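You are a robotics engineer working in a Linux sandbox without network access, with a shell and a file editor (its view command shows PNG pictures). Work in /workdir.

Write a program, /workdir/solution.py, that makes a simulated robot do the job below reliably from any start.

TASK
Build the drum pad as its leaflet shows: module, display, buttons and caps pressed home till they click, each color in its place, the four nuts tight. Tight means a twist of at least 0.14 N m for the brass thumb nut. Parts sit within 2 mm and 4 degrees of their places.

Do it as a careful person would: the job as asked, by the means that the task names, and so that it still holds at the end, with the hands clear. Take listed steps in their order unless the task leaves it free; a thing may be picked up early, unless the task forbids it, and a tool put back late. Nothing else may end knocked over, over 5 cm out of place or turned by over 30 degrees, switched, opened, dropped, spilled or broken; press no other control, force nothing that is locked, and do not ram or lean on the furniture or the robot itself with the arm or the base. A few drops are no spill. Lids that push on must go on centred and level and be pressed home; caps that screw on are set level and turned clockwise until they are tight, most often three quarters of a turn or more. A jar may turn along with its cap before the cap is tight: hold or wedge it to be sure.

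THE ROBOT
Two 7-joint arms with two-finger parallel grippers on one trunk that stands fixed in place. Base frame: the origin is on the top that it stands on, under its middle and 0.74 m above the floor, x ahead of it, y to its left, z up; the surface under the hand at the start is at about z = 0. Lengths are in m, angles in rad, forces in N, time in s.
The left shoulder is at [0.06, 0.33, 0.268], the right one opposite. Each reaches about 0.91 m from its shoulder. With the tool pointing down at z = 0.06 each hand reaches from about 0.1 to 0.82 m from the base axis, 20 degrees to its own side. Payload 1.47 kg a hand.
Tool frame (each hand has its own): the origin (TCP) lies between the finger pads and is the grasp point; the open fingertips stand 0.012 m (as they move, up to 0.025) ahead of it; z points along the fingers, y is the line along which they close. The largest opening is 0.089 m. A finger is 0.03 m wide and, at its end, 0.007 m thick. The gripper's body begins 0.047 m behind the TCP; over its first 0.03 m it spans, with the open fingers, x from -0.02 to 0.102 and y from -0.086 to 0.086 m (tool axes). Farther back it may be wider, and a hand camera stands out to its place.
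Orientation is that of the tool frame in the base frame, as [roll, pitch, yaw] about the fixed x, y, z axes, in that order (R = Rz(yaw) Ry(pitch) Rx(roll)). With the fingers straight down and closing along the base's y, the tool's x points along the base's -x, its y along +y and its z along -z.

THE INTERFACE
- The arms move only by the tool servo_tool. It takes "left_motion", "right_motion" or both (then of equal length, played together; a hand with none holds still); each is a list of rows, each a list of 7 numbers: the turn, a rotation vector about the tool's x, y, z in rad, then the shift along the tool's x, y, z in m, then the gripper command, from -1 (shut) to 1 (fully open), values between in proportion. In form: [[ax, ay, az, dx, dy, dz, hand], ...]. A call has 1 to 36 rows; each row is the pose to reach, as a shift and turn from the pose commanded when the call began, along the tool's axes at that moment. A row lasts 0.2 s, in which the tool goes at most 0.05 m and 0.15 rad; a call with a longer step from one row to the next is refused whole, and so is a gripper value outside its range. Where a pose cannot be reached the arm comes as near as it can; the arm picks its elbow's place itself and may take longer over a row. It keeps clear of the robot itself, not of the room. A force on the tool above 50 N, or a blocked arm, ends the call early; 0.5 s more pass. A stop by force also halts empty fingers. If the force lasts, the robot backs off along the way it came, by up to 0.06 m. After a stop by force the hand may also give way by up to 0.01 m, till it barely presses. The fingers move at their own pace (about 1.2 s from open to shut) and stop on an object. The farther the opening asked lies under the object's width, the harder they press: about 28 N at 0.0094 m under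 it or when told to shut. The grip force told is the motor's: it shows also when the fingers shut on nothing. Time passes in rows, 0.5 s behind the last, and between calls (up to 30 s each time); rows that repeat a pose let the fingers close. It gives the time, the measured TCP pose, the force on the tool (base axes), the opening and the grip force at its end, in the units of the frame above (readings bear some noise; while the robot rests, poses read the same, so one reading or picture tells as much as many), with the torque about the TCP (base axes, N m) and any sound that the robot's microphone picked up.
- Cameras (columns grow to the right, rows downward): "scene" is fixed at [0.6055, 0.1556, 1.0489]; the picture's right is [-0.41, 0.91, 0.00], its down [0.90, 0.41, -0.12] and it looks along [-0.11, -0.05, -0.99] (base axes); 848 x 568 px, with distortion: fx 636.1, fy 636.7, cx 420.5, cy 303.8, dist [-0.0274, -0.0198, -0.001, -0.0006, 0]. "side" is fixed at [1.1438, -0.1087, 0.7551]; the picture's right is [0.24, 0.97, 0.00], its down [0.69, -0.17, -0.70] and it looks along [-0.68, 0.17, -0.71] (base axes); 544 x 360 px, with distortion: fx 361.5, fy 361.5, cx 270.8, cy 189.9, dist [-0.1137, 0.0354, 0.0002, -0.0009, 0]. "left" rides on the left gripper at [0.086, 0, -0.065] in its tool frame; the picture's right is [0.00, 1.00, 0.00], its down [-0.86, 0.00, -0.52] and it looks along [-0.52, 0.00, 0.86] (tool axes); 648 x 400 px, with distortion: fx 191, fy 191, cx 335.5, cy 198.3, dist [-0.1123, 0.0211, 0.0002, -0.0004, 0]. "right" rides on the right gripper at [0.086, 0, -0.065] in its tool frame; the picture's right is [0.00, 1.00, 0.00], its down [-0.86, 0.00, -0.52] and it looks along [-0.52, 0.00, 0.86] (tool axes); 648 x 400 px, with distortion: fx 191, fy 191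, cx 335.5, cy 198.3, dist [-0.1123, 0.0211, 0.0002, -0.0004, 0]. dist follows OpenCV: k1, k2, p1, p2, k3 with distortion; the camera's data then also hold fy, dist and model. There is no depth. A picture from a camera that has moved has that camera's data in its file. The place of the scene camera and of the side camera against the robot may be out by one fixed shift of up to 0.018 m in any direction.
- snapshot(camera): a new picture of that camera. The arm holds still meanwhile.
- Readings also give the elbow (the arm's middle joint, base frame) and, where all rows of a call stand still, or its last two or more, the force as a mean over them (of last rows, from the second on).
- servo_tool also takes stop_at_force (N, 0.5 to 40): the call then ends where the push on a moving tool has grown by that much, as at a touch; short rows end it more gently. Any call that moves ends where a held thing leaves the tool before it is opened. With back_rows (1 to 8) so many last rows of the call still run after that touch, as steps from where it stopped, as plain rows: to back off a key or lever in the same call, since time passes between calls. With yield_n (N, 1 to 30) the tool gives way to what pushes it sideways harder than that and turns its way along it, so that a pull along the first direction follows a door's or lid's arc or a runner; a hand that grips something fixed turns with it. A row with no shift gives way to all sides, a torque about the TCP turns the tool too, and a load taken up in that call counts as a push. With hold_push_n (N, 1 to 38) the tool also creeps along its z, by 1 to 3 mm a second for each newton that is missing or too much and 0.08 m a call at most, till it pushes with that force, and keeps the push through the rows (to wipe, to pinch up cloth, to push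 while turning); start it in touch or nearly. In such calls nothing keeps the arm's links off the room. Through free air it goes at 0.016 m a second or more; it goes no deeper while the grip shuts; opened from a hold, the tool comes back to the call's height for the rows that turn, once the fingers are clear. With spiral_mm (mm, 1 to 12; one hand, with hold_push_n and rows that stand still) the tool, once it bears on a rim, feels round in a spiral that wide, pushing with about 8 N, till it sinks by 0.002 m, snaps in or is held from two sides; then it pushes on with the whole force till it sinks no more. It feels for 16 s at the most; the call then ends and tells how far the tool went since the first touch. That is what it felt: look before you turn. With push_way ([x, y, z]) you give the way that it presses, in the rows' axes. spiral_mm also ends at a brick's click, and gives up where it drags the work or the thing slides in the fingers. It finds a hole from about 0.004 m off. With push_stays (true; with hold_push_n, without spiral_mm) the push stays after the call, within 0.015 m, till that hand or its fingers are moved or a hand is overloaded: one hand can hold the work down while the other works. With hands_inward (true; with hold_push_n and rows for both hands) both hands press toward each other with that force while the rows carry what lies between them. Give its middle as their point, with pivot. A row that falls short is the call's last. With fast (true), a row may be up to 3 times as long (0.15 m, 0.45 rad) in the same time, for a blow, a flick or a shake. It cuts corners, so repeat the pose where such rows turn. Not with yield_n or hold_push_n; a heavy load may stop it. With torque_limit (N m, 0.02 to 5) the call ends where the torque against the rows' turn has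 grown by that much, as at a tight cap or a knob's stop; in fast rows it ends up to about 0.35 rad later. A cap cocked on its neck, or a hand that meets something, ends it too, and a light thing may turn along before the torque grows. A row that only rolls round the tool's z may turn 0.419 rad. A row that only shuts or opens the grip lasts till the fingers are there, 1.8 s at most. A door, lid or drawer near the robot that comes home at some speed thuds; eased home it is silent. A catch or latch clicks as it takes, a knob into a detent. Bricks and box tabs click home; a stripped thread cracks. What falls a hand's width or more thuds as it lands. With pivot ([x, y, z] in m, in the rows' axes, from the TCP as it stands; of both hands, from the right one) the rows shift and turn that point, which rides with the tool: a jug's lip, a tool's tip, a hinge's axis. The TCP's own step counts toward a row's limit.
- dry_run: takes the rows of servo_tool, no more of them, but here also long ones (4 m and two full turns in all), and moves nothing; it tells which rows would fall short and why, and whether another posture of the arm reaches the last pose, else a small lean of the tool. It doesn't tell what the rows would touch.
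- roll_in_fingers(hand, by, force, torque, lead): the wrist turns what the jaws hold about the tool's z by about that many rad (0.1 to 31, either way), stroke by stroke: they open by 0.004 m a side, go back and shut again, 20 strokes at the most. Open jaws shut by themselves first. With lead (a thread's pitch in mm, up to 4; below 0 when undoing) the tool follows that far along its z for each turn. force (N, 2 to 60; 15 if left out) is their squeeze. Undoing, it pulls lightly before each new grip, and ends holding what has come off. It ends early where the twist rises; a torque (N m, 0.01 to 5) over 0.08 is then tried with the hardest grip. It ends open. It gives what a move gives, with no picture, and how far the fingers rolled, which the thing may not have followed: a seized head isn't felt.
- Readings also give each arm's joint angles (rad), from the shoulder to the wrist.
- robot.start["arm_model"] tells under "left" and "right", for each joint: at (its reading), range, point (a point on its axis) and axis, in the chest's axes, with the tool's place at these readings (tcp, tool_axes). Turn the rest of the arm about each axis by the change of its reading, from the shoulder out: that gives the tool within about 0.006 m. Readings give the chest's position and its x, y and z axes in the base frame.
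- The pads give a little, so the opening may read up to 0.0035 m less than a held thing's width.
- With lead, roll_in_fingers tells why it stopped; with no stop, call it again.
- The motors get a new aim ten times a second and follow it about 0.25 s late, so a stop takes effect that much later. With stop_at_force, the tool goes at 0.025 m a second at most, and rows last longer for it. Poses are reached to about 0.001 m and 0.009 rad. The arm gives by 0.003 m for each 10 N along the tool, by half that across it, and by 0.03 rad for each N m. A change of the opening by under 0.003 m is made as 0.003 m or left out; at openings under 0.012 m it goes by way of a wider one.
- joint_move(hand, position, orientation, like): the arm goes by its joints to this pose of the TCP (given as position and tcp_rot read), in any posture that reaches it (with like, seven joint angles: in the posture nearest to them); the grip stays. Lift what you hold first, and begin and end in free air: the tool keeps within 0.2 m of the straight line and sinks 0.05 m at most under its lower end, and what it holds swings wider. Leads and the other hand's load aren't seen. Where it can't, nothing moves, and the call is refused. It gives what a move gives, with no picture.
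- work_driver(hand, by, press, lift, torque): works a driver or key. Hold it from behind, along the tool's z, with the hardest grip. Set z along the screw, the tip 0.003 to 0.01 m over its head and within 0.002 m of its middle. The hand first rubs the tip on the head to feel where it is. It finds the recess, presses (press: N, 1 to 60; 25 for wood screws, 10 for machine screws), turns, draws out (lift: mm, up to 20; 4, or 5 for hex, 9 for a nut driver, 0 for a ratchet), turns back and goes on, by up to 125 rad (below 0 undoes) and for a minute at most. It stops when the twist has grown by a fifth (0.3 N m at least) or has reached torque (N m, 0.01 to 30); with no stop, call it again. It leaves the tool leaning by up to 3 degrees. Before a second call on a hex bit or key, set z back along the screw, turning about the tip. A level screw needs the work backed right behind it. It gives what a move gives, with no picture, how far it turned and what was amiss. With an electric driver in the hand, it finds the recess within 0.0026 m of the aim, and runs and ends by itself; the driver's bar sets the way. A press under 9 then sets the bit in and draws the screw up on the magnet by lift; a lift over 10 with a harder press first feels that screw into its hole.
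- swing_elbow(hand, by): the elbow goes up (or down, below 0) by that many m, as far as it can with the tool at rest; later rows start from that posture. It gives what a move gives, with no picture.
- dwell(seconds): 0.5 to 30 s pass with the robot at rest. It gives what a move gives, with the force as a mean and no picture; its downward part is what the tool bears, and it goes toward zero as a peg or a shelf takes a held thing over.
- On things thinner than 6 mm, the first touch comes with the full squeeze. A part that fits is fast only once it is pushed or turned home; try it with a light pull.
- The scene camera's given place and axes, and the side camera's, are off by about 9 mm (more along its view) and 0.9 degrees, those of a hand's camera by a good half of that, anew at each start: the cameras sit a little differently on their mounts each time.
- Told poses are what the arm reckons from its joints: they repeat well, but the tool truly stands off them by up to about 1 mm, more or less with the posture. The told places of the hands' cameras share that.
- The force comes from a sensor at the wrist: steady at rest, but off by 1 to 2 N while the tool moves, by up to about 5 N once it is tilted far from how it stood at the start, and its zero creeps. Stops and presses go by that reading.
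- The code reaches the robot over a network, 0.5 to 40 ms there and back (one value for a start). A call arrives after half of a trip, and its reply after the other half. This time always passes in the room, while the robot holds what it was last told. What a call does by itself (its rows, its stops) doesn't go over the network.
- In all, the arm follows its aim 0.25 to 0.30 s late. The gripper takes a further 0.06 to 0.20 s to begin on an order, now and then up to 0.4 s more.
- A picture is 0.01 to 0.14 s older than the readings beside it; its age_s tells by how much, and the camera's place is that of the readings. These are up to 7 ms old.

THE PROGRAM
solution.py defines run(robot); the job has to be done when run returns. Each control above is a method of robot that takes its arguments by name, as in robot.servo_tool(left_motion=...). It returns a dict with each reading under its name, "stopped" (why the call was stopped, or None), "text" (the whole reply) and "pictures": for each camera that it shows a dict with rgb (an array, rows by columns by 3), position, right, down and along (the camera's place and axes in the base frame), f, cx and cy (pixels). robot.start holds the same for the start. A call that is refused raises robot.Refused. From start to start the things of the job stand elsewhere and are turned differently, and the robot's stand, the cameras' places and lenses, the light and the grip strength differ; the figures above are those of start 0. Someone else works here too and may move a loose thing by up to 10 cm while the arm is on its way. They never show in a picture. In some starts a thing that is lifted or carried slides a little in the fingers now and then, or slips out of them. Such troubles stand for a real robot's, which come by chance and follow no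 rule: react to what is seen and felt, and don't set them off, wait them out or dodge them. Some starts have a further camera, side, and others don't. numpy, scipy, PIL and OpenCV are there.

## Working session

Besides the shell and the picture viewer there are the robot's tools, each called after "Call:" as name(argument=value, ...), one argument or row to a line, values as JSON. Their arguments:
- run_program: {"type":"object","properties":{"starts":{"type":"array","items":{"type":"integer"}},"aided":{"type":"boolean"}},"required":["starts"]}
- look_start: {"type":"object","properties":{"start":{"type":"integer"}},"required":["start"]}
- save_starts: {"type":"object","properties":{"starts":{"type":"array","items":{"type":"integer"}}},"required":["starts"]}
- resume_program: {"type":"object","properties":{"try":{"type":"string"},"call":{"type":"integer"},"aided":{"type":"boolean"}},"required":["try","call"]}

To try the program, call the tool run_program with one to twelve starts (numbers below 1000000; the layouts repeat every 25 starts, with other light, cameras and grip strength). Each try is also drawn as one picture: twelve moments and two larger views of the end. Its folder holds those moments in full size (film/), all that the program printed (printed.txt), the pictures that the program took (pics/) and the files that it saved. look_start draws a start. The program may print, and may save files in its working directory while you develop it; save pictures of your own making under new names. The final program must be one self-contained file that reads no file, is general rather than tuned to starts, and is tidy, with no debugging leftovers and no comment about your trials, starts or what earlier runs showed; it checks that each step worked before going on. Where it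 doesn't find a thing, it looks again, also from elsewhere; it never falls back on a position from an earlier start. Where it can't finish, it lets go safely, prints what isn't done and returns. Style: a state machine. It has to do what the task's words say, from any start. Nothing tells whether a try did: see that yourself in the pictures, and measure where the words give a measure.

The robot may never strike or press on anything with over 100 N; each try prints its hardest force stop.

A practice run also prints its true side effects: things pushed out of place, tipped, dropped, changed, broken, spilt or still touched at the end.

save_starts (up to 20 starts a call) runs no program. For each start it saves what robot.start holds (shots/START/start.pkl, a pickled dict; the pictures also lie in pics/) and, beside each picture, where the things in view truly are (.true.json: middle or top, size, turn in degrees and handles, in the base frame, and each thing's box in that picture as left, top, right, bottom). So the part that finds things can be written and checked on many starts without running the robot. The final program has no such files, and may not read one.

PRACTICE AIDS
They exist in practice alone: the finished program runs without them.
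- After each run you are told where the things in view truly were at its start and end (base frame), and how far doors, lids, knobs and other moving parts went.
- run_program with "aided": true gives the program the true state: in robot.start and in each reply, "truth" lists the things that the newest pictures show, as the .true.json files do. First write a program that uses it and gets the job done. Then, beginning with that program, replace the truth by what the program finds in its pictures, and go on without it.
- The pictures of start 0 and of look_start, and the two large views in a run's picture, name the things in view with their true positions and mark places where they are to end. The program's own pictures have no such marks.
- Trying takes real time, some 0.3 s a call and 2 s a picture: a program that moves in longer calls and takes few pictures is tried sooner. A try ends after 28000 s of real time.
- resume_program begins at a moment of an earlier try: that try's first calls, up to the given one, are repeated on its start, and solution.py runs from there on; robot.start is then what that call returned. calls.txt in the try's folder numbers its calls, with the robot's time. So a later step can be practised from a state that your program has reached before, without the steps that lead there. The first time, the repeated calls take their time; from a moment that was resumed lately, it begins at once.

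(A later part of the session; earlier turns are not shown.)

```bash
cd /workdir; ./lg 28 106 | sed -n '/take_panel the plate/,$p' | head -60; ./lg 28 106 170 256 | cut -c1-170
```

```text
#138 184.1 take_panel the plate
#147 195.1 fit_panel the plate
 held [-0.04 0.01 25.02] [-0.03 -0.13 0.2 ] ERR [-0.8 -0.56 3.24] tilt 0.6/0 yaw -0.03
 board ERR [ -0.79 -0.05 -20. ] tilt 0.0/0 yaw 0.11
 pressed calls 6 over floor 4.6 False
 pressed calls 11 over floor 4.8 False
 pressed calls 8 over floor 4.3 False
 pressed calls 7 over floor 4.6 False
 pressed calls 10 over floor 4.5 False
 pressed calls 5 over floor 4.5 False
 pressed calls 4 over floor 4.6 False
 height 22.1 clicked False xy [-5.04 -0.48]
#236 272.1 fit_panel the plate
SETBACK the plate it doesn't show as it should in the fingers
#238 273.1 recover the plate
SETBACK the plate it left the fingers
#241 276.1 recover the plate
#244 279.9 search the plate
#245 279.9 take_panel the plate
#252 292.7 fit_panel the plate
SETBACK the plate it doesn't show as it should in the fingers
#254 298.9 recover the plate
#264 317.3 take_panel the plate
#274 335.4 fit_panel the plate
SETBACK the plate it doesn't show as it should in the fingers
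#276 342.1 recover the plate
#284 361.1 take_panel the plate
SETBACK the plate the plate doesn't show where it was
#291 370.4 recover the plate
#294 375.8 take_panel the plate
SETBACK the plate the plate doesn't show where it was
#301 384.9 recover the plate
#304 390.3 take_panel the plate
SETBACK the plate the plate doesn't show where it was
#311 399.5 recover the plate
#316 406.6 take_panel the plate
SETBACK the plate the plate doesn't show where it was
#323 415.9 recover the plate
#326 421.3 take_panel the plate
SETBACK the plate the plate doesn't show where it was
#333 430.4 recover the plate
#335 432.4 finish the plate
Not done: the plate, the brass nut at (-100, -72), the brass nut at (100, 72), the brass nut at (100, -72), the brass nut at (-100, 72), the red button at (-72, -8), the 
END 437.4 real 1267 rss 375 17
 #170 216.8 r n1 [ 492.7 -110.7 85.8] w23.7 F [-0.1, 0.1, -0.2] Tz -0.01 q3 0.204 
 #171 217.6 r n1 [ 492.4 -110.8 82.9] w23.7 F [0.2, 0.0, -0.6] Tz -0.02 q3 0.204 
 #172 218.3 r n1 [ 492.4 -110.9 80.7] w23.7 F [0.1, 0.1, -0.8] Tz -0.03 q3 0.204 
 #173 219.1 r n1 [ 492.7 -110.7 79.7] w23.7 F [-1.0, -0.7, 2.9] Tz -0.15 q3 0.204 
 #174 219.8 r n1 [ 492.8 -110.6 79.7] w23.7 F [-2.2, -1.2, 5.7] Tz -0.14 q3 0.204 
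 #175 220.6 r n1 [ 492.8 -110.6 79.7] w23.7 F [-3.3, -1.6, 7.9] Tz -0.19 q3 0.204 
 #176 221.3 r n1 [ 492.4 -110.8 79.8] w23.7 F [0.0, 0.0, -0.6] Tz -0.01 q3 0.204 
 pressed calls 11 over floor 4.8 False
 #177 222.1 r n1 [ 492.3 -110.1 99.9] w23.7 F [0.3, 0.2, -0.9] Tz 0.02 q3 0.208 
 #178 222.8 r n1 [ 491.1 -111.1 99.8] w23.7 F [0.5, 0.7, -0.7] Tz -0.01 q3 0.208 
 #179 223.6 r n1 [ 491.4 -110.4 99. ] w23.7 F [0.9, 1.2, -0.3] Tz -0.14 q3 0.206 
 #180 224.3 r n1 [ 490.9 -110.7 97.6] w23.7 F [1.1, 2.4, 0.0] Tz -0.17 q3 0.206 
 #181 225.1 r n1 [ 491.4 -110.8 96.1] w23.7 F [0.5, 2.9, -0.3] Tz -0.13 q3 0.206 
 #182 226.7 r n8 [ 491.8 -111.1 88.3] w23.7 F [0.2, 1.0, -0.8] Tz 0.04 q3 0.204 {saf: 4} {row 5: F was asked; the commanded }
 #183 227.4 r n1 [ 491.8 -111.2 86.8] w23.7 F [0.6, 2.9, -0.1] Tz -0.03 q3 0.204 
 #184 228.2 r n1 [ 491.4 -111.3 85. ] w23.7 F [0.7, 2.8, 0.3] Tz -0.06 q3 0.204 
 #185 228.9 r n1 [ 491.6 -111. 82.4] w23.7 F [0.7, 3.0, 0.2] Tz -0.07 q3 0.204 
 #186 229.7 r n1 [ 491.4 -111. 80.3] w23.7 F [0.5, 3.1, 0.5] Tz -0.08 q3 0.204 
 #187 230.4 r n1 [ 491.7 -111. 79.3] w23.7 F [-1.4, 2.8, 3.7] Tz 0.06 q3 0.204 
 #188 231.2 r n1 [ 491.8 -111. 79.3] w23.7 F [-2.0, 1.8, 7.1] Tz -0.09 q3 0.202 
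 #189 231.9 r n1 [ 491.8 -111. 79.3] w23.7 F [1.1, 3.4, 0.7] Tz 0.06 q3 0.202 
 pressed calls 8 over floor 4.3 False
 #190 232.8 r n1 [ 491.4 -112.3 98.8] w23.7 F [-0.8, -0.2, -1.0] Tz -0.03 q3 0.204 
 #191 233.6 r n1 [ 490.8 -111.7 99.9] w23.7 F [0.8, 0.3, -0.6] Tz 0.08 q3 0.204 
 #192 234.3 r n1 [ 490.3 -111.4 98.8] w23.7 F [2.5, 0.4, -0.1] Tz 0.21 q3 0.206 
 #193 235.1 r n1 [ 490.2 -111.3 97.3] w23.7 F [3.1, -1.1, -0.2] Tz 0.15 q3 0.206 
 #194 235.8 r n1 [ 490.5 -111.3 96. ] w23.7 F [3.5, -1.4, 0.0] Tz 0.13 q3 0.206 
 #195 237.6 r n7 [ 490.1 -111. 82.9] w23.7 F [0.6, -0.2, -0.8] Tz 0.0 q3 0.204 {saf: 4} {row 6: F was asked; the commanded }
 #196 238.4 r n1 [ 490.2 -111. 80.8] w23.7 F [1.7, -2.2, 0.1] Tz 0.03 q3 0.202 
 #197 239.1 r n1 [ 490.1 -111. 79.6] w23.7 F [0.4, -2.6, 2.6] Tz 0.07 q3 0.202 
 #198 239.9 r n1 [ 490.1 -111. 79.6] w23.7 F [-0.9, -3.5, 5.4] Tz -0.02 q3 0.202 
 #199 240.6 r n1 [ 490. -111. 79.6] w23.7 F [0.6, -2.0, 6.2] Tz 0.1 q3 0.202 
 #200 241.4 r n1 [ 490. -111. 79.6] w23.7 F [-0.4, -2.5, 8.4] Tz 0.06 q3 0.202 
 #201 242.1 r n1 [ 490.1 -111. 79.6] w23.7 F [0.3, -2.1, -0.6] Tz 0.03 q3 0.202 
 pressed calls 7 over floor 4.6 False
 #202 243.0 r n1 [ 489.2 -110.1 99.1] w23.7 F [0.3, -0.7, -0.9] Tz 0.05 q3 0.206 
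 #203 243.8 r n1 [ 489.3 -110.1 99.4] w23.7 F [-0.6, -2.3, -0.7] Tz 0.06 q3 0.206 
 #204 244.5 r n1 [ 489.7 -109.8 97.9] w23.7 F [-2.0, -3.6, -0.7] Tz 0.07 q3 0.206 
 #205 245.3 r n1 [ 490.1 -109.5 96.3] w23.7 F [-1.9, -3.7, -0.3] Tz 0.05 q3 0.204 
 #206 246.0 r n1 [ 490.1 -109.7 95.5] w23.2 F [-2.2, -3.6, -0.3] Tz 0.05 q3 0.204 
 #207 247.2 r n7 [ 490.6 -109.7 91.2] w23.7 F [-1.0, -2.3, -0.1] Tz -0.03 q3 0.202 {saf: 4} {row 4: F was asked; the commanded }
 #208 248.0 r n1 [ 490.8 -109.7 90.7] w23.7 F [-3.7, -5.0, 3.9] Tz -0.01 q3 0.202 
 #209 248.7 r n1 [ 491.4 -109.6 88.1] w23.7 F [-1.8, -4.0, 0.0] Tz -0.03 q3 0.202 
 #210 249.5 r n1 [ 491.6 -109.6 85.9] w23.7 F [-1.4, -4.2, 0.4] Tz -0.04 q3 0.201 
 #211 250.2 r n1 [ 491.5 -109.6 83.7] w23.7 F [-1.7, -4.1, 1.3] Tz -0.03 q3 0.201 
 #212 251.0 r n1 [ 491.8 -109.5 82.3] w23.7 F [-1.4, -4.2, 0.9] Tz -0.04 q3 0.201 
 #213 251.7 r n1 [ 491.8 -109.3 79.7] w23.7 F [-1.1, -2.8, 0.4] Tz -0.02 q3 0.201 
 #214 252.5 r n1 [ 491.8 -109.2 79.5] w23.7 F [-2.4, -3.3, 3.1] Tz -0.1 q3 0.201 
 #215 253.2 r n1 [ 491.8 -109.2 79.5] w23.7 F [-4.8, -4.4, 7.8] Tz -0.06 q3 0.201 
 #216 254.0 r n1 [ 491.9 -109.1 79.5] w23.7 F [-2.4, -4.4, 1.9] Tz 0.01 q3 0.201 
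 pressed calls 10 over floor 4.5 False
 #217 254.7 r n1 [ 490.9 -108.1 97.7] w23.7 F [-2.3, -2.4, -1.5] Tz -0.02 q3 0.204 
 #218 255.7 r n1 [ 490.8 -107.7 97.9] w23.7 F [-2.0, -2.8, -0.6] Tz 0.01 q3 0.206 
 #219 256.4 r n1 [ 491. -107.7 97.2] w23.7 F [-2.8, -2.2, -1.2] Tz -0.03 q3 0.206 
 #220 257.2 r n1 [ 491.8 -107.7 96.5] w23.7 F [-2.3, -1.2, -0.9] Tz -0.13 q3 0.204 
 #221 257.9 r n1 [ 491.6 -107.9 95.5] w23.7 F [-2.1, -0.4, -0.7] Tz -0.08 q3 0.204 
 #222 260.1 r n7 [ 493.1 -109.1 79.7] w23.2 F [-0.4, 0.1, 1.0] Tz 0.06 q3 0.201 {saf: 4} {row 7: F was asked; the commanded }
 #223 260.8 r n1 [ 493.1 -109.1 79.7] w23.7 F [-1.4, -0.2, 3.5] Tz 0.04 q3 0.201 
 #224 261.6 r n1 [ 493.1 -109.1 79.7] w23.2 F [-2.3, -1.0, 5.6] Tz -0.1 q3 0.201 
 #225 262.3 r n1 [ 493.1 -109. 79.7] w23.2 F [-3.3, -1.2, 7.8] Tz -0.11 q3 0.201 
 #226 263.1 r n1 [ 492.2 -109.1 79.5] w23.7 F [0.4, -0.1, 1.3] Tz 0.01 q3 0.201 
 pressed calls 5 over floor 4.5 False
 #227 263.8 r n1 [ 491.5 -108.7 98.7] w23.2 F [-1.2, -0.3, -1.2] Tz -0.03 q3 0.204 
 #228 264.6 r n1 [ 491.7 -108.7 99.4] w23.2 F [-0.6, -0.3, -0.9] Tz 0.0 q3 0.204 
 #229 265.3 r n1 [ 491.8 -109.4 97.6] w23.2 F [-1.5, 0.8, -0.9] Tz -0.01 q3 0.204 
 #230 266.1 r n1 [ 491.9 -109.4 96.9] w23.2 F [-2.1, 1.1, -0.6] Tz 0.15 q3 0.202 
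 #231 266.9 r n1 [ 491.9 -109.5 96.4] w23.2 F [-2.9, 0.4, -0.3] Tz 0.02 q3 0.202 
 #232 269.1 r n8 [ 493.1 -109.5 79.6] w23.2 F [-1.1, 0.5, 1.3] Tz 0.07 q3 0.199 {saf: 4} {row 8: F was asked; the commanded }
 #233 269.9 r n1 [ 493.1 -109.5 79.6] w23.2 F [-1.6, 0.0, 3.0] Tz 0.12 q3 0.199 
 #234 270.6 r n1 [ 493.2 -109.5 79.6] w23.2 F [-5.5, -1.2, 8.3] Tz 0.04 q3 0.201 
 #235 271.4 r n1 [ 493.2 -109.5 79.6] w23.2 F [-0.5, 0.3, 0.8] Tz -0.06 q3 0.201 
 pressed calls 4 over floor 4.6 False
 #236 272.1 r n1 [ 492.3 -109.6 99.1] w23.7 F [-1.5, 0.8, -1.0] Tz 0.0 q3 0.202 
 height 22.1 clicked False xy [-5.04 -0.48]
STATE #236 272.1 fit_panel the plate wall 975
 #237 273.1 r n2 [ 491.3 -109.4 103.7] w23.2 F [0.1, 1.8, -0.4] Tz -0.04 q3 0.204 
 #238 look right
 fit_edges n212 share 0.41 [-0.35 -0.76 -2.5 1.14 -2.03 -1.35]
 fit_edges n212 share 0.38 [-0.26 0.22 -1.11 0.01 -1.13 -1.16]
 fit_edges n212 share 0.38 [ 0.69 -1.84 -1.24 0.68 -1.67 -0.02]
 fit_edges n212 share 0.42 [ 1.24 0.3 -1.23 0.26 -1.71 0.15]
 fit_edges n212 share 0.40 [ 0.84 -0.23 -0.94 -0.44 -0.69 0.41]
 fit_edges n212 share 0.35 [-1.18 1.51 -2.13 0.51 -0.51 -0.9 ]
 fit_edges n212 share 0.41 [ 0.32 -0.35 -0.38 -0.27 -0.54 1.36]
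SETBACK the plate it doesnt show as it should in the fingers
Setback with the plate: it doesnt show as it should in the fingers.
STATE #238 273.1 recover the plate wall 982
 #239 274.2 r n2 [ 491.1 -109.6 103.4] w23.2 F [0.6, 2.1, -0.4] Tz -0.11 q3 0.204 
 #240 274.9 r n1 [ 488.9 -109.6 117.3] w23.7 F [-2.3, 1.9, -1.8] Tz 0.02 q3 0.206 
 #241 276.1 r n14 [ 502.9 -184.3 115.7] w0.0 F [0.6, 0.0, 0.7] Tz 0.01 q3 0.152 {row 3: the held thing left the tool; the commanded pose is now the measured }
SETBACK the plate it left the fingers
Setback with the plate: it left the fingers.
STATE #241 276.1 recover the plate wall 996
 #242 277.0 r n2 [ 503.1 -184.2 115.7] w0.0 F [0.4, 0.0, 0.7] Tz 0.01 q3 0.152 
 #243 277.8 r n1 [ 502.5 -184.6 125.2] w0.0 F [0.4, 0.1, 0.1] Tz 0.01 q3 0.152 
 #244 279.9 r n7 [ 304.2 -443.8 359.6] w88.8 F [0.4, 0.2, 0.4] Tz 0.0 q3 -0.141 
STATE #244 279.9 search the plate wall 1001
 #245 look scene
 fit_edges n212 share 0.44 [16.36 1.01 33.59 -7.64 -3.13 -0.39]
STATE #245 279.9 take_panel the plate wall 1004
 #246 284.1 r n9 [ 491. -110.4 102.4] w32.0 F [0.4, 0.2, 0.4] Tz 0.01 q3 0.232 
 #247 look right
 fit_edges n0 share nan [0. 0. 0. 0. 0. 0.]
 #248 287.4 r n13 [ 509.2 -128.2 136.5] w32.0 F [0.1, 0.1, 0.5] Tz -0.03 q3 0.436 
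 #249 look right
 fit_edges n6 share 0.83 [-0.85 0.45 -1.16 0.71 2.74 1.85]
 #250 288.4 r n2 [ 509.7 -128.6 135.9] w32.0 F [0.1, 0.0, 0.5] Tz -0.01 q3 0.442 
 #251 291.5 r n11 [ 509.4 -128.6 87.6] w32.0 F [0.8, 0.2, 0.6] Tz -0.04 q3 0.401 {saf: 6} {row 11: F was asked; the commanded}
 #252 292.7 r n1 [ 509.6 -128.8 87.6] w24.0 F [1.0, 0.3, 0.5] Tz -0.08 q3 0.4 
STATE #252 292.7 fit_panel the plate wall 1027
 #253 298.9 r n28 [ 492.4 -110.7 104.4] w23.7 F [0.1, -0.1, -0.5] Tz 0.0 q3 0.211 
 #254 look right
 fit_edges n212 share 0.27 [-0.81 -0.85 -0.16 -0.38 0.68 1.09]
 fit_edges n212 share 0.29 [ 0.41 -1.74 0.8 0.07 -0.23 0.16]
 fit_edges n212 share 0.32 [-0.05 -2.21 1.32 0.15 0.63 0.69]
 fit_edges n212 share 0.34 [-0.32 -0.19 1.32 -0.5 0.43 0.92]
 fit_edges n212 share 0.34 [ 1.13 -0.29 0.21 0.53 -1.46 -0.58]
 fit_edges n212 share 0.32 [-0.95 0.15 -0.6 0.39 0.28 -0.56]
 fit_edges n212 share 0.35 [-0.3 -0.06 0.52 0.11 0.62 -0.11]
SETBACK the plate it doesnt show as it should in the fingers
Setback with the plate: it doesnt show as it should in the fingers.
STATE #254 298.9 recover the plate wall 1045
 #255 299.9 r n2 [ 492.5 -110.5 104.7] w23.7 F [0.2, -0.2, -0.5] Tz 0.0 q3 0.211 
 #256 300.7 r n1 [ 492.5 -110.1 119.8] w23.7 F [0.0, 0.2, -0.9] Tz 0.01 q3 0.213 
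```

```bash
cd /workdir; ./lg 28 127 | tail -40 | cut -c1-140; ./lg 28 127 | grep -c inspect
```

```text
#641 1020.8 set_down the brass nut at (100, -72)
#649 1033.6 inspect the brass nut at (100, -72)
 part sc 0.60 lead 0.06 tilt 89 l stage c8.1 pick(l-7 r0) put(l70 R0.51) ERR [-2.34 -1.02 0.7 ] tilt 90.0/90 yaw 92.97
#653 1038.7 take_part the brass nut at (100, -72)
#656 1047.7 set_down the brass nut at (100, -72)
#664 1061.2 inspect the brass nut at (100, -72)
 part sc 0.77 lead 0.07 tilt 179 l stage c28.5 pick(l-7 r0) put(l70 R0.51) ERR [ 0.25 0.22 -0.5 ] tilt 180.0/180 yaw 40.00
#678 1082.8 inspect the brass nut at (100, -72)
 part sc 0.80 lead 0.13 tilt 179 l stage c28.4 pick(l-7 r0) put(l70 R0.51) ERR [ 0.47 0.72 -0.5 ] tilt 180.0/180 yaw 40.00
#685 1096.3 take_part the brass nut at (100, -72)
#688 1102.9 set_down the brass nut at (100, -72)
#699 1119.4 inspect the brass nut at (100, -72)
 part sc 0.59 lead 0.06 tilt 89 l stage c8.1 pick(l-7 r0) put(l70 R0.51) ERR [-2.64 -1.37 0.71] tilt 90.0/90 yaw 87.66
#703 1124.4 take_part the brass nut at (100, -72)
#706 1133.3 set_down the brass nut at (100, -72)
#711 1143.9 inspect the brass nut at (100, -72)
 part sc 0.75 lead 0.06 tilt 179 l stage c28.5 pick(l-7 r0) put(l70 R0.51) ERR [-0.42 0.02 -0.49] tilt 180.0/180 yaw -5.00
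#726 1165.5 inspect the brass nut at (100, -72)
 part sc 0.77 lead 0.12 tilt 179 l stage c28.4 pick(l-7 r0) put(l70 R0.51) ERR [-0.08 0.2 -0.49] tilt 180.0/180 yaw -5.00
#731 1176.6 take_part the brass nut at (100, -72)
#734 1183.5 set_down the brass nut at (100, -72)
#742 1198.2 inspect the brass nut at (100, -72)
 part sc 0.59 lead 0.06 tilt 90 l stage c8.1 pick(l-7 r0) put(l70 R0.51) ERR [-2.44 -1.08 0.71] tilt 90.0/90 yaw 92.10
#746 1203.1 take_part the brass nut at (100, -72)
#749 1212.0 set_down the brass nut at (100, -72)
#757 1226.3 inspect the brass nut at (100, -72)
 part sc 0.79 lead 0.06 tilt 179 l stage c28.5 pick(l-7 r0) put(l70 R0.51) ERR [ 0.55 -0.23 -0.5 ] tilt 180.0/180 yaw -47.00
#771 1249.7 inspect the brass nut at (100, -72)
 part sc 0.82 lead 0.22 tilt 179 l stage c28.4 pick(l-7 r0) put(l70 R0.51) ERR [ 0.44 0.09 -0.5 ] tilt 180.0/180 yaw -47.00
#778 1262.5 take_part the brass nut at (100, -72)
#781 1269.7 set_down the brass nut at (100, -72)
#792 1287.0 inspect the brass nut at (100, -72)
 part sc 0.56 lead 0.02 tilt 89 l stage c8.1 pick(l-7 r0) put(l70 R0.51) ERR [-2.8 -1.33 0.71] tilt 90.0/90 yaw -91.05
#804 1306.9 inspect the brass nut at (100, -72)
 part sc 0.60 lead 0.09 tilt 89 l stage c8.7 pick(l-7 r0) put(l70 R0.51) ERR [0.33 0.65 0.72] tilt 90.0/90 yaw 90.61
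#809 1317.8 take_part the brass nut at (100, -72)
#812 1326.6 set_down the brass nut at (100, -72)
#819 1337.3 finish the brass nut at (100, -72)
Not done: the brass nut at (100, -72), the brass nut at (-100, 72), the red button at (-72, -8), the yellow button at (-24, -8), the green b
END 1340.9 real 2878 rss 364 14
34
```

```bash
cd /workdir
./lg 28 106 138 170 | cut -c1-150; for s in 102 103 111 112 113 114 117 118 127; do ./lg 28 $s | grep -A4 'fit_panel the plate' | grep -v 'board ERR\|fit_panel' | tr '\n' ' ' | cut -c1-230; echo; done
```

```text
 #138 184.1 r n2 [ 432.6 -111.2 100.2] w37.6 F [0.0, 0.0, 0.7] Tz 0.0 q3 0.25 
STATE #138 184.1 take_panel the plate wall 536
 #139 186.0 r n6 [ 492.2 -110.9 102.7] w31.7 F [0.0, 0.1, 0.6] Tz -0.01 q3 0.213 
 #140 look right
 fit_edges n291 share 0.82 [-0.46 0.19 0.27 0.13 -0.15 0.24]
 #141 188.5 r n9 [ 473.2 -410.4 99.9] w31.7 F [0.2, 0.1, 0.9] Tz 0.01 q3 -0.024 
 #142 look right
 fit_edges n212 share 0.91 [-0.41 -0.3 0.57 0. 0. 0.09]
 #143 189.5 r n2 [ 472.2 -411. 99.9] w31.7 F [0.3, -0.1, 0.7] Tz 0.0 q3 -0.024 
 #144 190.3 r n1 [ 472.3 -409.7 98.7] w31.7 F [0.2, -0.1, 0.8] Tz 0.01 q3 -0.024 
 #145 191.0 r n1 [ 471.2 -409.3 97.7] w31.7 F [0.1, -0.2, 0.4] Tz 0.0 q3 -0.024 
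 #146 193.6 r n10 [ 471.3 -409.3 50.2] w31.7 F [0.0, -0.4, 0.7] Tz -0.01 q3 -0.024 {saf: 6} 
 #147 195.1 r n1 [ 471. -409.6 51.5] w23.7 F [0.4, -0.8, 0.8] Tz 0.0 q3 -0.024 
STATE #147 195.1 fit_panel the plate wall 554
 #148 199.1 r n17 [ 491.1 -110.7 104. ] w23.7 F [0.2, 0.1, -0.8] Tz 0.01 q3 0.209 
 #149 look right
 fit_edges n212 share 0.94 [ 0.32 -0.02 0.75 0.16 -0.02 -0.2 ]
 held [-0.04 0.01 25.02] [-0.03 -0.13 0.2 ] ERR [-0.8 -0.56 3.24] tilt 0.6/0 yaw -0.03
 board ERR [ -0.79 -0.05 -20. ] tilt 0.0/0 yaw 0.11
 #150 199.9 r n1 [ 490.9 -110.7 103.5] w23.7 F [0.1, 0.1, -0.8] Tz 0.0 q3 0.211 
 #151 200.7 r n1 [ 490.7 -110.4 100.8] w23.7 F [0.5, 0.0, -0.6] Tz 0.01 q3 0.211 {saf: 5} 
 #152 201.4 r n1 [ 491.8 -110.8 98.9] w23.7 F [0.2, 0.0, -0.4] Tz 0.01 q3 0.208 
 #153 202.2 r n1 [ 490.9 -109.5 98.7] w23.7 F [0.2, -0.1, -0.6] Tz 0.01 q3 0.208 
 #154 202.9 r n1 [ 492. -110. 97.8] w23.7 F [0.5, 0.0, -0.5] Tz 0.01 q3 0.208 
 #155 205.2 r n8 [ 491.7 -109.8 79.6] w23.7 F [0.5, 0.0, 0.9] Tz 0.0 q3 0.204 {saf: 4} {row 8: F was asked; the commanded }
 #156 206.0 r n1 [ 491.8 -109.7 79.6] w23.7 F [-0.5, -0.1, 3.0] Tz -0.06 q3 0.204 
 #157 206.7 r n1 [ 491.9 -109.7 79.6] w23.7 F [-0.3, 0.1, 6.5] Tz -0.03 q3 0.204 
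 #158 207.5 r n1 [ 491.9 -109.7 79.6] w23.7 F [0.1, 0.4, 6.3] Tz 0.12 q3 0.204 
 #159 208.2 r n1 [ 491.9 -109.7 79.6] w23.7 F [-1.1, -0.3, 8.6] Tz 0.1 q3 0.204 
 #160 209.0 r n1 [ 491.9 -109.8 79.6] w23.7 F [0.1, 0.0, 1.3] Tz 0.06 q3 0.204 
 pressed calls 6 over floor 4.6 False
 #161 209.7 r n1 [ 491. -110.1 98.2] w23.7 F [0.3, -0.2, -1.1] Tz 0.0 q3 0.208 
 #162 210.5 r n1 [ 492.1 -111. 99.3] w23.7 F [0.5, 0.2, -0.7] Tz 0.02 q3 0.208 
 #163 211.2 r n1 [ 492.2 -110.1 97.6] w23.7 F [0.3, 0.0, -0.5] Tz 0.02 q3 0.208 
 #164 212.0 r n1 [ 491.9 -111.3 97.2] w23.7 F [0.4, 0.1, -0.4] Tz 0.01 q3 0.206 
 #165 212.7 r n1 [ 493.3 -110.5 95.7] w23.7 F [0.1, 0.2, -0.5] Tz 0.02 q3 0.206 
 #166 213.8 r n7 [ 493.1 -110.6 93.9] w23.7 F [-0.5, 0.1, 0.1] Tz -0.04 q3 0.206 {saf: 4} {row 3: F was asked; the commanded }
 #167 214.6 r n1 [ 492.9 -110.9 92.2] w23.7 F [-0.6, 0.0, -0.6] Tz -0.09 q3 0.204 
 #168 215.3 r n1 [ 492.8 -110.5 89.5] w23.7 F [-0.2, -0.1, -0.4] Tz -0.04 q3 0.206 
 #169 216.1 r n1 [ 492.5 -110.7 87.6] w23.7 F [0.0, -0.1, -0.3] Tz -0.01 q3 0.204 
 #170 216.8 r n1 [ 492.7 -110.7 85.8] w23.7 F [-0.1, 0.1, -0.2] Tz -0.01 q3 0.204 
SETBACK the plate it left the fingers #200 275.2 recover the plate #203 279.0 search the plate #204 279.0 take_panel the plate  held [-0.78 0.19 25.29] [ 0.11 -0.21 0.13] ERR [0.1 0.09 2.41] tilt 0.4/0 yaw 0.01  pressed calls 5 ov

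 held [-0.78 0.15 24.24] [ 0.16 -0.35 0.23] ERR [-0.59 -0.29 2.31] tilt 0.7/1 yaw 0.38  pressed calls 5 over floor 2.6 False  height 0.7 clicked False xy [ 0.26 -0.33] 

 held [-0.76 0.32 24.37] [-0.04 -0.15 0.21] ERR [ 0.2 -0.15 2.23] tilt 0.8/1 yaw -0.15  pressed calls 5 over floor 2.3 False  height 0.3 clicked False xy [ 0.41 -0.28] 

 held [-0.76 0.22 24.73] [0.2 0.09 0.16] ERR [ 0.63 -0.32 2.29] tilt 0.7/1 yaw 0.12  pressed calls 5 over floor 2.4 False  height 0.4 clicked False xy [0.38 0.21] 

 held [-0.9 0.39 24.43] [-0.17 -0.37 0.17] ERR [ 0.19 -0.72 3.12] tilt 0.6/1 yaw -0.26  pressed calls 4 over floor 2.0 False  height 0.1 clicked False xy [0.18 0.47] 

 held [-0.8 0.24 24.79] [-0.28 -0.2 0.21] ERR [-0.72 -0.27 2.54] tilt 0.1/0 yaw -0.30  pressed calls 5 over floor 2.6 False  height 0.6 clicked False xy [-0.37 -0.14] 

 held [-0.29 0.18 25.02] [-0.27 -0.26 -0.03] ERR [-1.1 0.51 2.17] tilt 0.4/0 yaw 0.04  pressed calls 4 over floor 2.4 False  height 0.4 clicked False xy [-0.07 0.35] 

 held [-0.34 0.11 24.64] [-0.01 0.13 0.13] ERR [-0.11 -0.44 2.56] tilt 0.2/0 yaw -0.01  pressed calls 5 over floor 2.6 False  height 0.5 clicked False xy [ 0.84 -0.5 ] 

 held [-0.28 0.14 24.68] [ 0.21 0.35 -0.14] ERR [-0.16 -0.24 2.94] tilt 0.5/0 yaw 0.12  pressed calls 5 over floor 2.4 False  height 0.4 clicked False xy [ 0.64 -0.21] 
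```

```bash
cd /workdir; cat src/b_kit.py; cat src/f_bench.py
```

```text
# ------------------------------------------------------------------------------------------------
# The kit. Its frames have u to the right and v upward in the leaflet's view from above.
# ------------------------------------------------------------------------------------------------

MAT = 9 * MM
BUTTON_HOLES = [(u, v) for v in (-8, -50) for u in (-72, -24, 24, 72)]
SHAFTS = [(u, 52) for u in (-72, -38, 38, 72)]
STUDS = [(-100, -72), (100, 72), (100, -72), (-100, 72)]
PINS = [(-48, -29), (48, -29), (78, 19)]


def is_purple(rgb):
    r, g, b = np.moveaxis(rgb, -1, 0)
    return ((b > 1.25 * g + 6) & (r > 1.05 * g + 3) & (b > r)).astype(np.float32)


def is_green(rgb):
    r, g, b = np.moveaxis(rgb, -1, 0)
    return ((g > 1.25 * r + 4) & (g > 1.1 * b + 4)).astype(np.float32)


def is_charcoal(rgb):
    g = rgb[..., 1]
    return ((np.ptp(rgb, axis=-1) < 0.3 * g + 6) & (g < 135)).astype(np.float32)


def block(u, v, width, depth, low, high):
    """A box given in mm, as its lowest and its highest corner."""
    return np.array([(u - width / 2, v - depth / 2, low),
                     (u + width / 2, v + depth / 2, high)]) * MM


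def reverse(edges):
    return edges * [1, 1, 1, -1, -1, -1]


def riser(spacing, length):
    return [block(side * spacing, 0, 10, length, 0, 23) for side in (-1, 1)] + [
        block(0, 0, 2 * spacing, 14, 0, 16)]


class Panel:
    """One of the three large things. Its origin is the middle of its top, which rests at rest."""

    def __init__(self, size, rest, tint, face, edges, blocks, stand=()):
        self.size, self.rest, self.tint = np.array(size) * MM, rest * MM, tint
        self.face, self.edges = np.vstack(face)[:, :3], np.vstack(edges)
        self.blocks, self.stand = blocks, stand

    def covers(self, pose, points, margin=0.0):
        return (np.abs(pose.local(points)[..., :2]) < self.size / 2 + margin).all(-1)


PANELS = {
    "case": Panel(
        (220, 164), 49, is_purple, [frame(0, 0, 0, 195, 140, 6, 5)],
        [frame(0, 0, 0, 219.7, 163.6, 18, 14), frame(0, 0, 0, 212.1, 156, 14, 10),
         frame(0, 0, -30.6, 148.9, 99.4, 14, 10)] + [ring(u, v, -28, 4.6, 8) for u, v in PINS],
        [block(0, 0, 220, 164, -40, -31)] + [block(u, v, 6, 6, -40, 15) for u, v in STUDS]
        + [block(u, v, 11, 11, -40, 0) for u, v in STUDS]
        + [block(u, 0, 4, 164, -40, 0) for u in (-108, 108)]
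        + [block(0, v, 220, 4, -40, 0) for v in (-80, 80)]),
    "board": Panel(
        (180, 132), 25, is_green, [frame(0, 0, 0, 165, 70, 6, 3), frame(0, -10, 0, 90, 40, 3, 1)],
        [frame(0, 0, 0, 179.4, 131.4, 16, 12)] + [ring(u, v, 0, 2.5, 6) for u, v in PINS]
        + [frame(u + side, v, 0, 6.6, 10.6, 1, 2) for u, v in BUTTON_HOLES for side in (-5, 5)],
        [block(0, 0, 180, 132, -2, 0), block(0, 16, 20, 20, 0, 16), block(-54, 19, 36, 8, 0, 9),
         block(0, 52, 20, 8, 0, 11.6)] + [block(u, v, 13, 13, 0, 8) for u, v in SHAFTS]
        + [block(u, v, 6, 6, 0, 42) for u, v in SHAFTS], riser(55, 96)),
    "plate": Panel(
        (220, 164), 27, is_charcoal,
        [frame(0, 0, 0, 195, 150, 6, 5), frame(0, 0, 0, 100, 55, 4, 0)],
        [frame(0, 0, 0, 219.6, 163.6, 16, 12), ring(0, 52, 0, 16.6, 20)]
        + [ring(u, v, 0, 12.1, 14) for u, v in BUTTON_HOLES]
        + [ring(u, v, 0, 4.7, 6) for u, v in SHAFTS],
        [block(0, 0, 220, 164, -4, 0)], riser(48, 122)),
}
MAT_BLOCK = block(0, -35.5, 856, 307, 0, 9)
LEAFLET = np.array([(-211, 0, 2), (211, 0, 2), (211, 146, 268), (-211, 146, 268)])
LEAFLET_EDGES = np.vstack([line(LEAFLET[k - 1], LEAFLET[k], 20) for k in range(4)])
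LEAFLET_BLOCKS = [block(0, 146, 422, 292 * (1 - k / 14), 0, 268 * (k + 1) / 14) for k in range(14)]


class Shape:
    """A small part, about its middle: drums (radius, from, to) in mm, and marks on its two ends.

    Seen from outside, every edge has the part's own colour on its left.
    """

    def __init__(self, height, drums, top=(), bottom=(), box=None, bevel=0, holes=()):
        self.height, self.box, self.holes = height * MM, box, holes
        down = np.r_[0, 0, self.height / 2, 0, 0, 0]
        skin = [ring(0, 0, z, r, int(r * 2.5))[:, :3] for radius, low, high in drums
                for z in np.linspace(low, high, int((high - low) / 3) + 2) for r in (radius, 4)]
        self.skin = np.vstack(skin + ([box_points(*np.array(box) * MM, 3 * MM)] if box else []))
        self.skin -= down[:3]
        drums = [(radius, max(low, bevel), min(high, height - bevel))
                 for radius, low, high in drums]
        self.drums = (np.reshape(drums, (-1, 3)) - [0, height / 2, height / 2]) * MM
        self.top, self.bottom = (np.reshape(marks, (-1, 6)) - down for marks in (top, bottom))
        rims = [(ring(0, 0, z, radius, int(radius * 1.8)) - down, way * UP)
                for radius, *ends in drums for z, way in zip(ends, (-1, 1))]
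        self.rims = np.vstack([np.zeros((0, 9))] + [
            np.c_[rim, np.cross(rim[:, 3:], UP) + way] for rim, way in rims])

    def edges(self, eye):
        """The edges that show from eye, in the part's frame, and which of them part two colours."""
        rows = [self.rims]
        for radius, low, high in self.drums:
            half = np.arccos(min(1, radius / np.hypot(*eye[:2])))
            count = int((high - low) / (3.5 * MM) * np.hypot(*unit(eye)[:2]) + 0.5)
            for share in (-1, -0.5, -0.17, 0.17, 0.5, 1) if self.holes else (-1, 1):
                out = level(heading(eye) + share * half)
                rows += [[np.r_[radius * out + UP * z, UP, out]]
                         for z in low + (high - low) * (np.arange(count) + 0.5) / max(count, 1)]
        points, tangents, outward = np.hsplit(np.vstack(rows), 3)
        rays = (points + 0.2 * MM * outward - eye)[:, None]
        enter, leave = np.sort((self.drums[:, 1:] - eye[2]) / (rays[..., 2:] + 1e-12), axis=2).T
        nearest = (-(rays[..., :2] @ eye[:2]) / ((rays[..., :2] ** 2).sum(2) + 1e-12)).T

        def free(limit):
            share = np.clip(nearest, enter, np.minimum(leave, limit)).T
            gap = np.linalg.norm(eye[:2] + share[..., None] * rays[..., :2], axis=2)
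            return ((gap > self.drums[:, 0]) | (enter.T > limit)).all(1)

        sense = np.sign((np.cross(tangents, eye - points) * outward).sum(1, keepdims=True))
        marks = np.vstack([self.top[unit(eye - self.top[:, :3])[:, 2] > 0.2],
                           self.bottom[unit(eye - self.bottom[:, :3])[:, 2] < -0.2]])
        return (np.vstack([np.c_[points, tangents * sense][free(1)], marks]),
                np.r_[free(9)[free(1)], np.ones(len(marks), bool)])

    def depth(self, axes):
        """How far it reaches below its middle when turned so."""
        return -float((self.skin @ axes[2]).min())


SHAPES = {
    "button": Shape(38.5, [(11.6, 0, 26.5), (14.4, 26.5, 30.8), (11.1, 30.8, 38.5)], bevel=0.7),
    "cap": Shape(17.6, [(9.2, 0, 17.6)], bottom=ring(0, 0, 0, 3.3, 8), bevel=0.9, holes=(-1,)),
    "nut": Shape(13, [(6.2, 0, 3.8), (9.8, 3.8, 13)], reverse(ring(0, 0, 13, 2.7, 6)),
                 ring(0, 0, 0, 2.7, 6), bevel=0.1, holes=(-1, 1)),
    "display": Shape(20, [(14.8, 9.2, 18.4)], reverse(np.vstack([
        ring(0, 0, 20.1, 13.5, 16)[np.r_[:10, 14:16]], frame(0, -10.5, 20.7, 9.6, 5.5, 5, 4)])),
        box=[(-13, -7, 0), (13, 7, 20)]),
    "module": Shape(14, [], np.vstack([
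        frame(0, 0, 11.1, 46.1, 20.1, 12, 4), reverse(frame(4, 0, 12, 9, 9, 3, 3)),
        reverse(frame(-18.6, 0, 14.1, 8, 8, 3, 3)[:9])]), box=[(-23, -10, 0), (23, 10, 12)]),
}
KINDS = {"red": ("button", "cap"), "green": ("button", "cap"), "white": ("button",),
         "blue": ("button", "cap", "module"), "yellow": ("button", "cap"), "brass": ("nut",),
         "slate": ("display",)}


class Fit:
    """How a kind of part is held and fitted, in mm and N.

    width is what the fingers span on a band around the height waist, and neck what they span when
    they hold it for fitting, with their tips at the height tips. foot is its seat's height above
    the table. It meets its seat entry above that, and has found its way in if the force probe
    takes it below mouth.
    """

    def __init__(self, width, waist, band, neck, tips, foot, entry, mouth, probe):
        self.width, self.waist, self.band = width * MM, waist * MM, band * MM
        self.neck, self.tips = neck * MM, tips * MM
        self.foot, self.entry, self.mouth = foot * MM, entry * MM, mouth * MM
        self.probe = probe


FITS = {"board": Fit(20, 10, 16, 20, 5, 23, 7, 2, 8),
        "module": Fit(20, 7, 0, 20, 4, 25, 9.5, 7, 20),
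        "display": Fit(30, 14.5, 0, 30, 10, 31, 6.5, 4, 14),
        "plate": Fit(24, 2, 4, 24, 0, 49, 18, 2, 8),
        "nut": Fit(19.4, 8.4, 9, 19.4, 3.5, 53, 11, 8, 8),
        "button": Fit(28.8, 28.6, 4, 22.2, 31.8, 26, 27, 6, 12),
        "cap": Fit(18.4, 8.8, 9, 18.4, 6, 55, 12, 8, 12)}


class Step:
    """A step of the leaflet: what is fitted, and its place in the case's frame."""

    def __init__(self, kind, colour=None, at=(0, 0)):
        self.kind, self.colour, self.at = kind, colour, at
        top = ({"board": 25 * MM, "plate": 53 * MM}[kind] if kind in PANELS
               else FITS[kind].foot + SHAPES[kind].height / 2)
        self.place = Pose((at[0] * MM, at[1] * MM, top - PANELS["case"].rest))

    def __str__(self):
        return f"the {self.colour} {self.kind} at {self.at}" if self.colour else f"the {self.kind}"


ROW = ("red", "yellow", "green", "blue")
STEPS = ([Step("board"), Step("module", "blue", (-54, 19)), Step("display", "slate", (0, 52)),
          Step("plate")] + [Step("nut", "brass", at) for at in STUDS]
         + [Step("button", *s) for s in zip(ROW + ("white", "white", "red", "blue"), BUTTON_HOLES)]
         + [Step("cap", *s) for s in zip(ROW, SHAFTS)])


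# ------------------------------------------------------------------------------------------------
# The hand
# ------------------------------------------------------------------------------------------------

FULL_OPENING = 0.089
PAD = 15 * MM
MOUNT = Pose((0.0863, 0, -0.065), np.array([[0, 1, 0], [-0.85574, 0, -0.5174],
                                            [-0.5174, 0, 0.85574]]).T)
MOUNT_SPREAD = np.array([0.005, 0.005, 0.005, 0.01, 0.01, 0.01, 0.001])
FINGERTIPS = np.vstack([edge for side in (-1, 1) for edge in (
    line((15, side * 46, 10.8), (15, side * 51.3, 10.8), 2),
    line((15, side * 51.6, 10), (15, side * 51.6, -5), 4),
    line((10, side * 44.35, 10.3), (-15, side * 44.35, 10.3), 4),
    line((-15, side * 44.35, 8), (-15, side * 44.35, -15), 4))])


def tip_lead(opening):
    """How far the fingertips stand ahead of the TCP."""
    return float(np.interp(opening / MM, [0, 20, 30, 45, 60, 75, 89],
                           [24.4, 25.4, 25.1, 23.5, 21, 17.3, 12.5])) * MM


def hand_boxes(opening):
    """The hand as boxes in the tool frame: pads, fingers, links, palm, camera, body and wrist."""
    inner, tip = opening / 2 / MM, tip_lead(opening) / MM
    halves = [((-15, inner, tip - 19), (15, inner + 6.5, tip)),
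              ((-16, inner, tip - 40), (16, inner + 12, tip - 19)),
              ((-18, inner, -47), (18, inner + 34, tip - 44))]
    boxes = [((x0, side * y0, z0), (x1, side * y1, z1))
             for (x0, y0, z0), (x1, y1, z1) in halves for side in (-1, 1)]
    boxes += [((-21, -66 - inner / 2, -80), (21, 66 + inner / 2, -47)),
              ((66, -22, -95), (103, 22, -47)),
              ((-38, -60, -150), (38, 60, -80))]
    return np.array(boxes) * MM


@functools.lru_cache(64)
def hand_skin(opening):
    """Points on the hand. All but the pads have a margin around them."""
    margins = np.array([0, 0, 1, 1, 3, 3, 3, 3, 3]) * MM
    spacings = np.array([5, 5, 8, 8, 12, 12, 15, 13, 22]) * MM
    boxes = zip(hand_boxes(opening), margins, spacings)
    return np.vstack([box_points(low - margin, high + margin, spacing)
                      for (low, high), margin, spacing in boxes])


# ------------------------------------------------------------------------------------------------
# What stands on the table
# ------------------------------------------------------------------------------------------------

class Relief:
    """Heights above the table, in cells of 1 mm. Called with points, it gives those there."""

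    CORNER = np.array([-0.7, -0.35])

    def __init__(self, mat, heights=None):
        self.mat, self.wider = mat, {}
        self.heights = np.zeros((900, 1400), np.uint16) if heights is None else heights

    def cells(self, points):
        cells = (self.mat.local(points)[..., :2] - self.CORNER) / MM + 0.5
        return np.clip(cells, 0, np.array(self.heights.shape[::-1]) - 1).astype(np.int32)

    def __call__(self, points):
        cells = self.cells(points)
        return self.heights[cells[..., 1], cells[..., 0]] * (0.1 * MM)

    def with_blocks(self, blocks):
        """With these boxes on it, each given with the pose of its frame."""
        heights = self.heights.copy()
        corners = [pose(box_points(*box, 1)) for pose, box in blocks]
        for points in sorted(corners, key=lambda points: points[:, 2].max()):
            cv2.fillConvexPoly(heights, cv2.convexHull(self.cells(points)),
                               round(points[:, 2].max() / (0.1 * MM)))
        return Relief(self.mat, np.maximum(heights, self.heights))

    def with_parts(self, parts):
        heights = self.heights.copy()
        for part in parts:
            skin = part.skin
            np.maximum.at(heights, tuple(self.cells(skin).T[::-1]),
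                          np.maximum(skin[:, 2] / (0.1 * MM), 0).astype(np.uint16))
        return Relief(self.mat, heights)

    def widened(self, by):
        """With everything wider on all sides by so many mm, or narrower."""
        if by not in self.wider:
            disc = cv2.getStructuringElement(cv2.MORPH_ELLIPSE, (2 * abs(by) + 1,) * 2)
            change = cv2.dilate if by > 0 else cv2.erode
            self.wider[by] = Relief(self.mat, change(self.heights, disc))
        return self.wider[by]


def search_kit(scene):
    """Rough poses of the three panels from the scene camera."""
    def search(name, centre, radius, yaws, cell):
        centre = np.r_[centre[:2], PANELS[name].rest]
        return search_panel(PANELS[name], scene, centre, radius, yaws, cell)

    case = search("case", (0.45, 0), 0.35, np.arange(0, 180, 4) * DEG, 4 * MM)
    if case.R[:2, 1] @ case.p[:2] > 0:
        case = Pose.flat(case.p, case.yaw + np.pi)
    yaws = case.yaw + np.array([-4, 0, 4, 176, 180, 184]) * DEG
    return {"case": case, **{name: search(name, case.p, 0.42, yaws, 3 * MM)
                             for name in ("board", "plate")}}


def align_scene(scene, rough, panels):
    """Corrects the scene camera's place so that it shows the panels where they were measured."""
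    case = panels["case"]
    edges = np.vstack([placed(PANELS[name].edges, case.inverse() * pose)
                       for name, pose in panels.items()])
    true, seen = (np.array([poses[name].p @ [1, 1j, 0] for name in panels])
                  for poses in (panels, rough))
    twist = np.angle(np.vdot(true - true.mean(), seen - seen.mean()))
    shown, _ = fit_edges(edges, Pose.flat(rough["case"].p, case.yaw + twist), [scene],
                         np.array([0.03] * 5 + [0.1]), (8, 6, 4, 3, 2, 1.5, 1.5))
    scene.told = case * shown.inverse() * scene.told


def search_leaflet(scene, case):
    """The pose of the leaflet's foot. It stands behind the case, whiter than what's around it."""
    points = LEAFLET_EDGES[:, :3]
    inward = unit(points.mean(0) - points) * 9 * MM
    u, v = np.meshgrid(np.arange(-0.25, 0.25, 0.006), np.arange(0.12, 0.3, 0.004))
    feet = case.at_height(0)(np.c_[u.ravel(), v.ravel(), np.zeros(u.size)])
    white, best = scene.rgb.min(2), []
    for angle in np.arange(-30, 31, 1.5) * DEG:
        axes = turn(UP * (case.yaw + angle))
        inner, outer = (scene.project(feet[:, None] + (points + side * inward) @ axes.T)
                        for side in (1, -1))
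        seen = scene.sample(inner, scene.clear) & scene.sample(outer, scene.clear)
        contrast = np.clip(scene.sample(inner, white) - scene.sample(outer, white), -40, 50)
        scores = (contrast * seen).sum(1)
        best.append((scores.max(), Pose(feet[scores.argmax()], axes)))
    return fit_edges(LEAFLET_EDGES, max(best, key=lambda b: b[0])[1], [scene], LEVEL, (4, 3, 2))[0]


class Bench:
    """The mat, the leaflet, the panels, the loose parts and the parts that are fitted."""

    def __init__(self, panels, leaflet):
        self.panels, self.leaflet = dict(panels), leaflet
        self.mat = panels["case"].at_height(0)
        self.stands = [(panels[name].at_height(0), box)
                       for name in panels for box in PANELS[name].stand]
        self.loose, self.fitted, self.mounted, self.fallen = [], [], {}, set()
        self.update()

    @property
    def case(self):
        return self.panels["case"]

    def update(self):
        """Brings the ground up to date with the panels."""
        for name, place in self.mounted.items():
            self.panels[name] = self.case * place
        blocks = [(pose, box) for name, pose in self.panels.items() for box in PANELS[name].blocks]
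        blocks += [(self.leaflet, box) for box in LEAFLET_BLOCKS]
        self.ground = Relief(self.mat).with_blocks([(self.mat, MAT_BLOCK)] + self.stands + blocks)

    def obstacles(self, but=None):
        fitted = [part.at(self.case * part.pose) for part in self.fitted]
        return self.ground.with_parts([part for part in self.loose if part is not but] + fitted)

    def outline(self, name, view):
        """The edges that a view should show of a panel; of the case, with what is mounted in it."""
        places = {name: Pose(), **(self.mounted if name == "case" else {})}
        top = "plate" if "plate" in places else name
        edges = np.vstack([placed(PANELS[key].edges, places[key])
                           for key in places if top != "plate" or key == top])
        for part in self.fitted:
            if part.kind in ("button", "cap"):
                edges = edges[apart(edges[:, :3], part.pose.p) > 0.014]
        points = self.panels[name](edges[:, :3])
        rays = points + np.arange(0.007, 0.08, 0.002)[:, None, None] * unit(view.camera.p - points)
        in_sight = (self.obstacles().widened(2)(rays) < rays[..., 2] + MM).all(0)
        return edges[in_sight], top, places[top]

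    def locate(self, view, name="case", freedom=LIFTED, spot=(0, 0, 0)):
        """Finds a panel again, most exactly at a spot of its frame. Gives its pose as seen."""
        (edges, top, place), old = self.outline(name, view), self.panels[name]
        fallen = name in self.fallen
        freedom = ADRIFT if fallen else freedom
        pose, share = fit_edges(edges, old, [view], freedom, (8, 5) * fallen + (4, 2.5, 1.5, 1.2))
        if share < 0.65:
            yaws = self.panels[top].yaw + np.arange(-40, 41, 2) * DEG
            rough = search_panel(PANELS[top], view, self.panels[top].p, 0.11, yaws, 2 * MM)
            again = fit_edges(edges, rough * place.inverse(), [view], freedom)
            pose, share = max((pose, share), again, key=lambda fit: fit[1])
        if share < 0.45:
            raise Setback(f"the {name} doesn't show where it was")
        ray = pose(spot) - view.camera.p
        point = view.camera.p + ray * (old(spot)[2] - view.camera.p[2]) / ray[2]
        self.panels[name] = pose if fallen else Pose.flat(point, pose.yaw) * Pose(np.negative(spot))
        self.update()
        return pose

    def find_again(self, name, scene):
        """Finds a panel that has fallen, in the scene camera's picture."""
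        rough = search_panel(PANELS[name], scene, np.r_[self.case.p[:2], 0.03], 0.42,
                             np.arange(0, 360, 4) * DEG, 3 * MM)
        self.panels[name] = fit_edges(PANELS[name].edges, rough, [scene], ADRIFT)[0]
        self.fallen.add(name)
        self.update()

    def renew(self, found, views, centre, radius, wanted):
        """Replaces the loose parts that the views show by those found, up to the numbers wanted."""
        def stays(point):
            unseen = apart(point, centre) > radius or len(self.showing(views, point)) < 2
            return unseen and all(apart(point, new.pose.p) > 0.014 for new in found)

        kept = [part for part in self.loose if stays(part.pose.p)]
        self.loose, wanted = [], list(wanted)
        for part in sorted(found + kept, key=lambda part: -part.score - 0.1 * (part in found)):
            if (part.kind, part.colour) in wanted:
                wanted.remove((part.kind, part.colour))
                self.loose.append(part)

    def paint(self, view):
        (u0, v0, _), (u1, v1, z) = MAT_BLOCK + np.array([[4, 4, 0], [-4, -4, 0]]) * MM
        if not view.tints:
            paint(view, self.mat(np.mgrid[u0:u1:3 * MM, v0:v1:3 * MM, z:z:1j].reshape(3, -1).T))
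        return view

    def showing(self, views, point):
        """Those of the views that show point and what is around it, the sharpest first."""
        nearby = point + box_points((-0.012, -0.012, 0), (0.012, 0.012, 0.012), 0.012)
        shown = []
        for view in views:
            ray = point + np.arange(0.012, 0.3, 0.002)[:, None] * unit(view.camera.p - point)
            if view.sees(nearby).mean() > 0.85 and (self.ground(ray) < ray[:, 2] + 3 * MM).all():
                shown.append(view)
        return sorted(shown, key=lambda view: -sharpness(view, point))[:5]

    def find_parts(self, views, centre, radius, lost=None, steps=()):
        """The loose parts within radius of centre.

        One of the colour lost may also lie on a panel, or stand in the seat of one of the steps.
        """
        seats = [(step.kind, self.case * step.place) for step in steps]
        grid = ground_grid(centre, radius + 0.05, 3 * MM, 0)
        grid[..., 2] = self.ground.widened(-4)(grid) + 9 * MM
        found = [part.at(self.case * part.pose) for part in self.fitted]
        for _, colour, point in blobs(views, grid, 3 * MM):
            u, v, _ = self.mat.local(point)
            taken = any(np.linalg.norm(part.skin - point, axis=1).min() < 0.009
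                        for part in found if part.colour == colour)
            built_on = self.ground(point) > MAT + MM or any(
                PANELS[name].covers(pose, point, 4 * MM) for name, pose in self.panels.items())
            on_table = abs(u) <= 0.58 and -0.26 < v < 0.24 and point[2] <= 0.075
            if (taken or not on_table or apart(point, centre) > radius + 0.02
                    or (built_on and colour != lost)):
                continue
            shown = self.showing(views, point)
            part = identify(colour, point, self.ground, shown, seats) if len(shown) > 1 else None
            if part and part.score > 0.27:
                found.append(part)
        kept = found[:len(self.fitted)]
        for part in sorted(found[len(kept):], key=lambda part: -part.score):
            if all(np.linalg.norm(part.pose.p - other.pose.p) > 0.016 for other in kept):
                kept.append(part)
        return [part for part in kept[len(self.fitted):] if apart(part.pose.p, centre) < radius]
```

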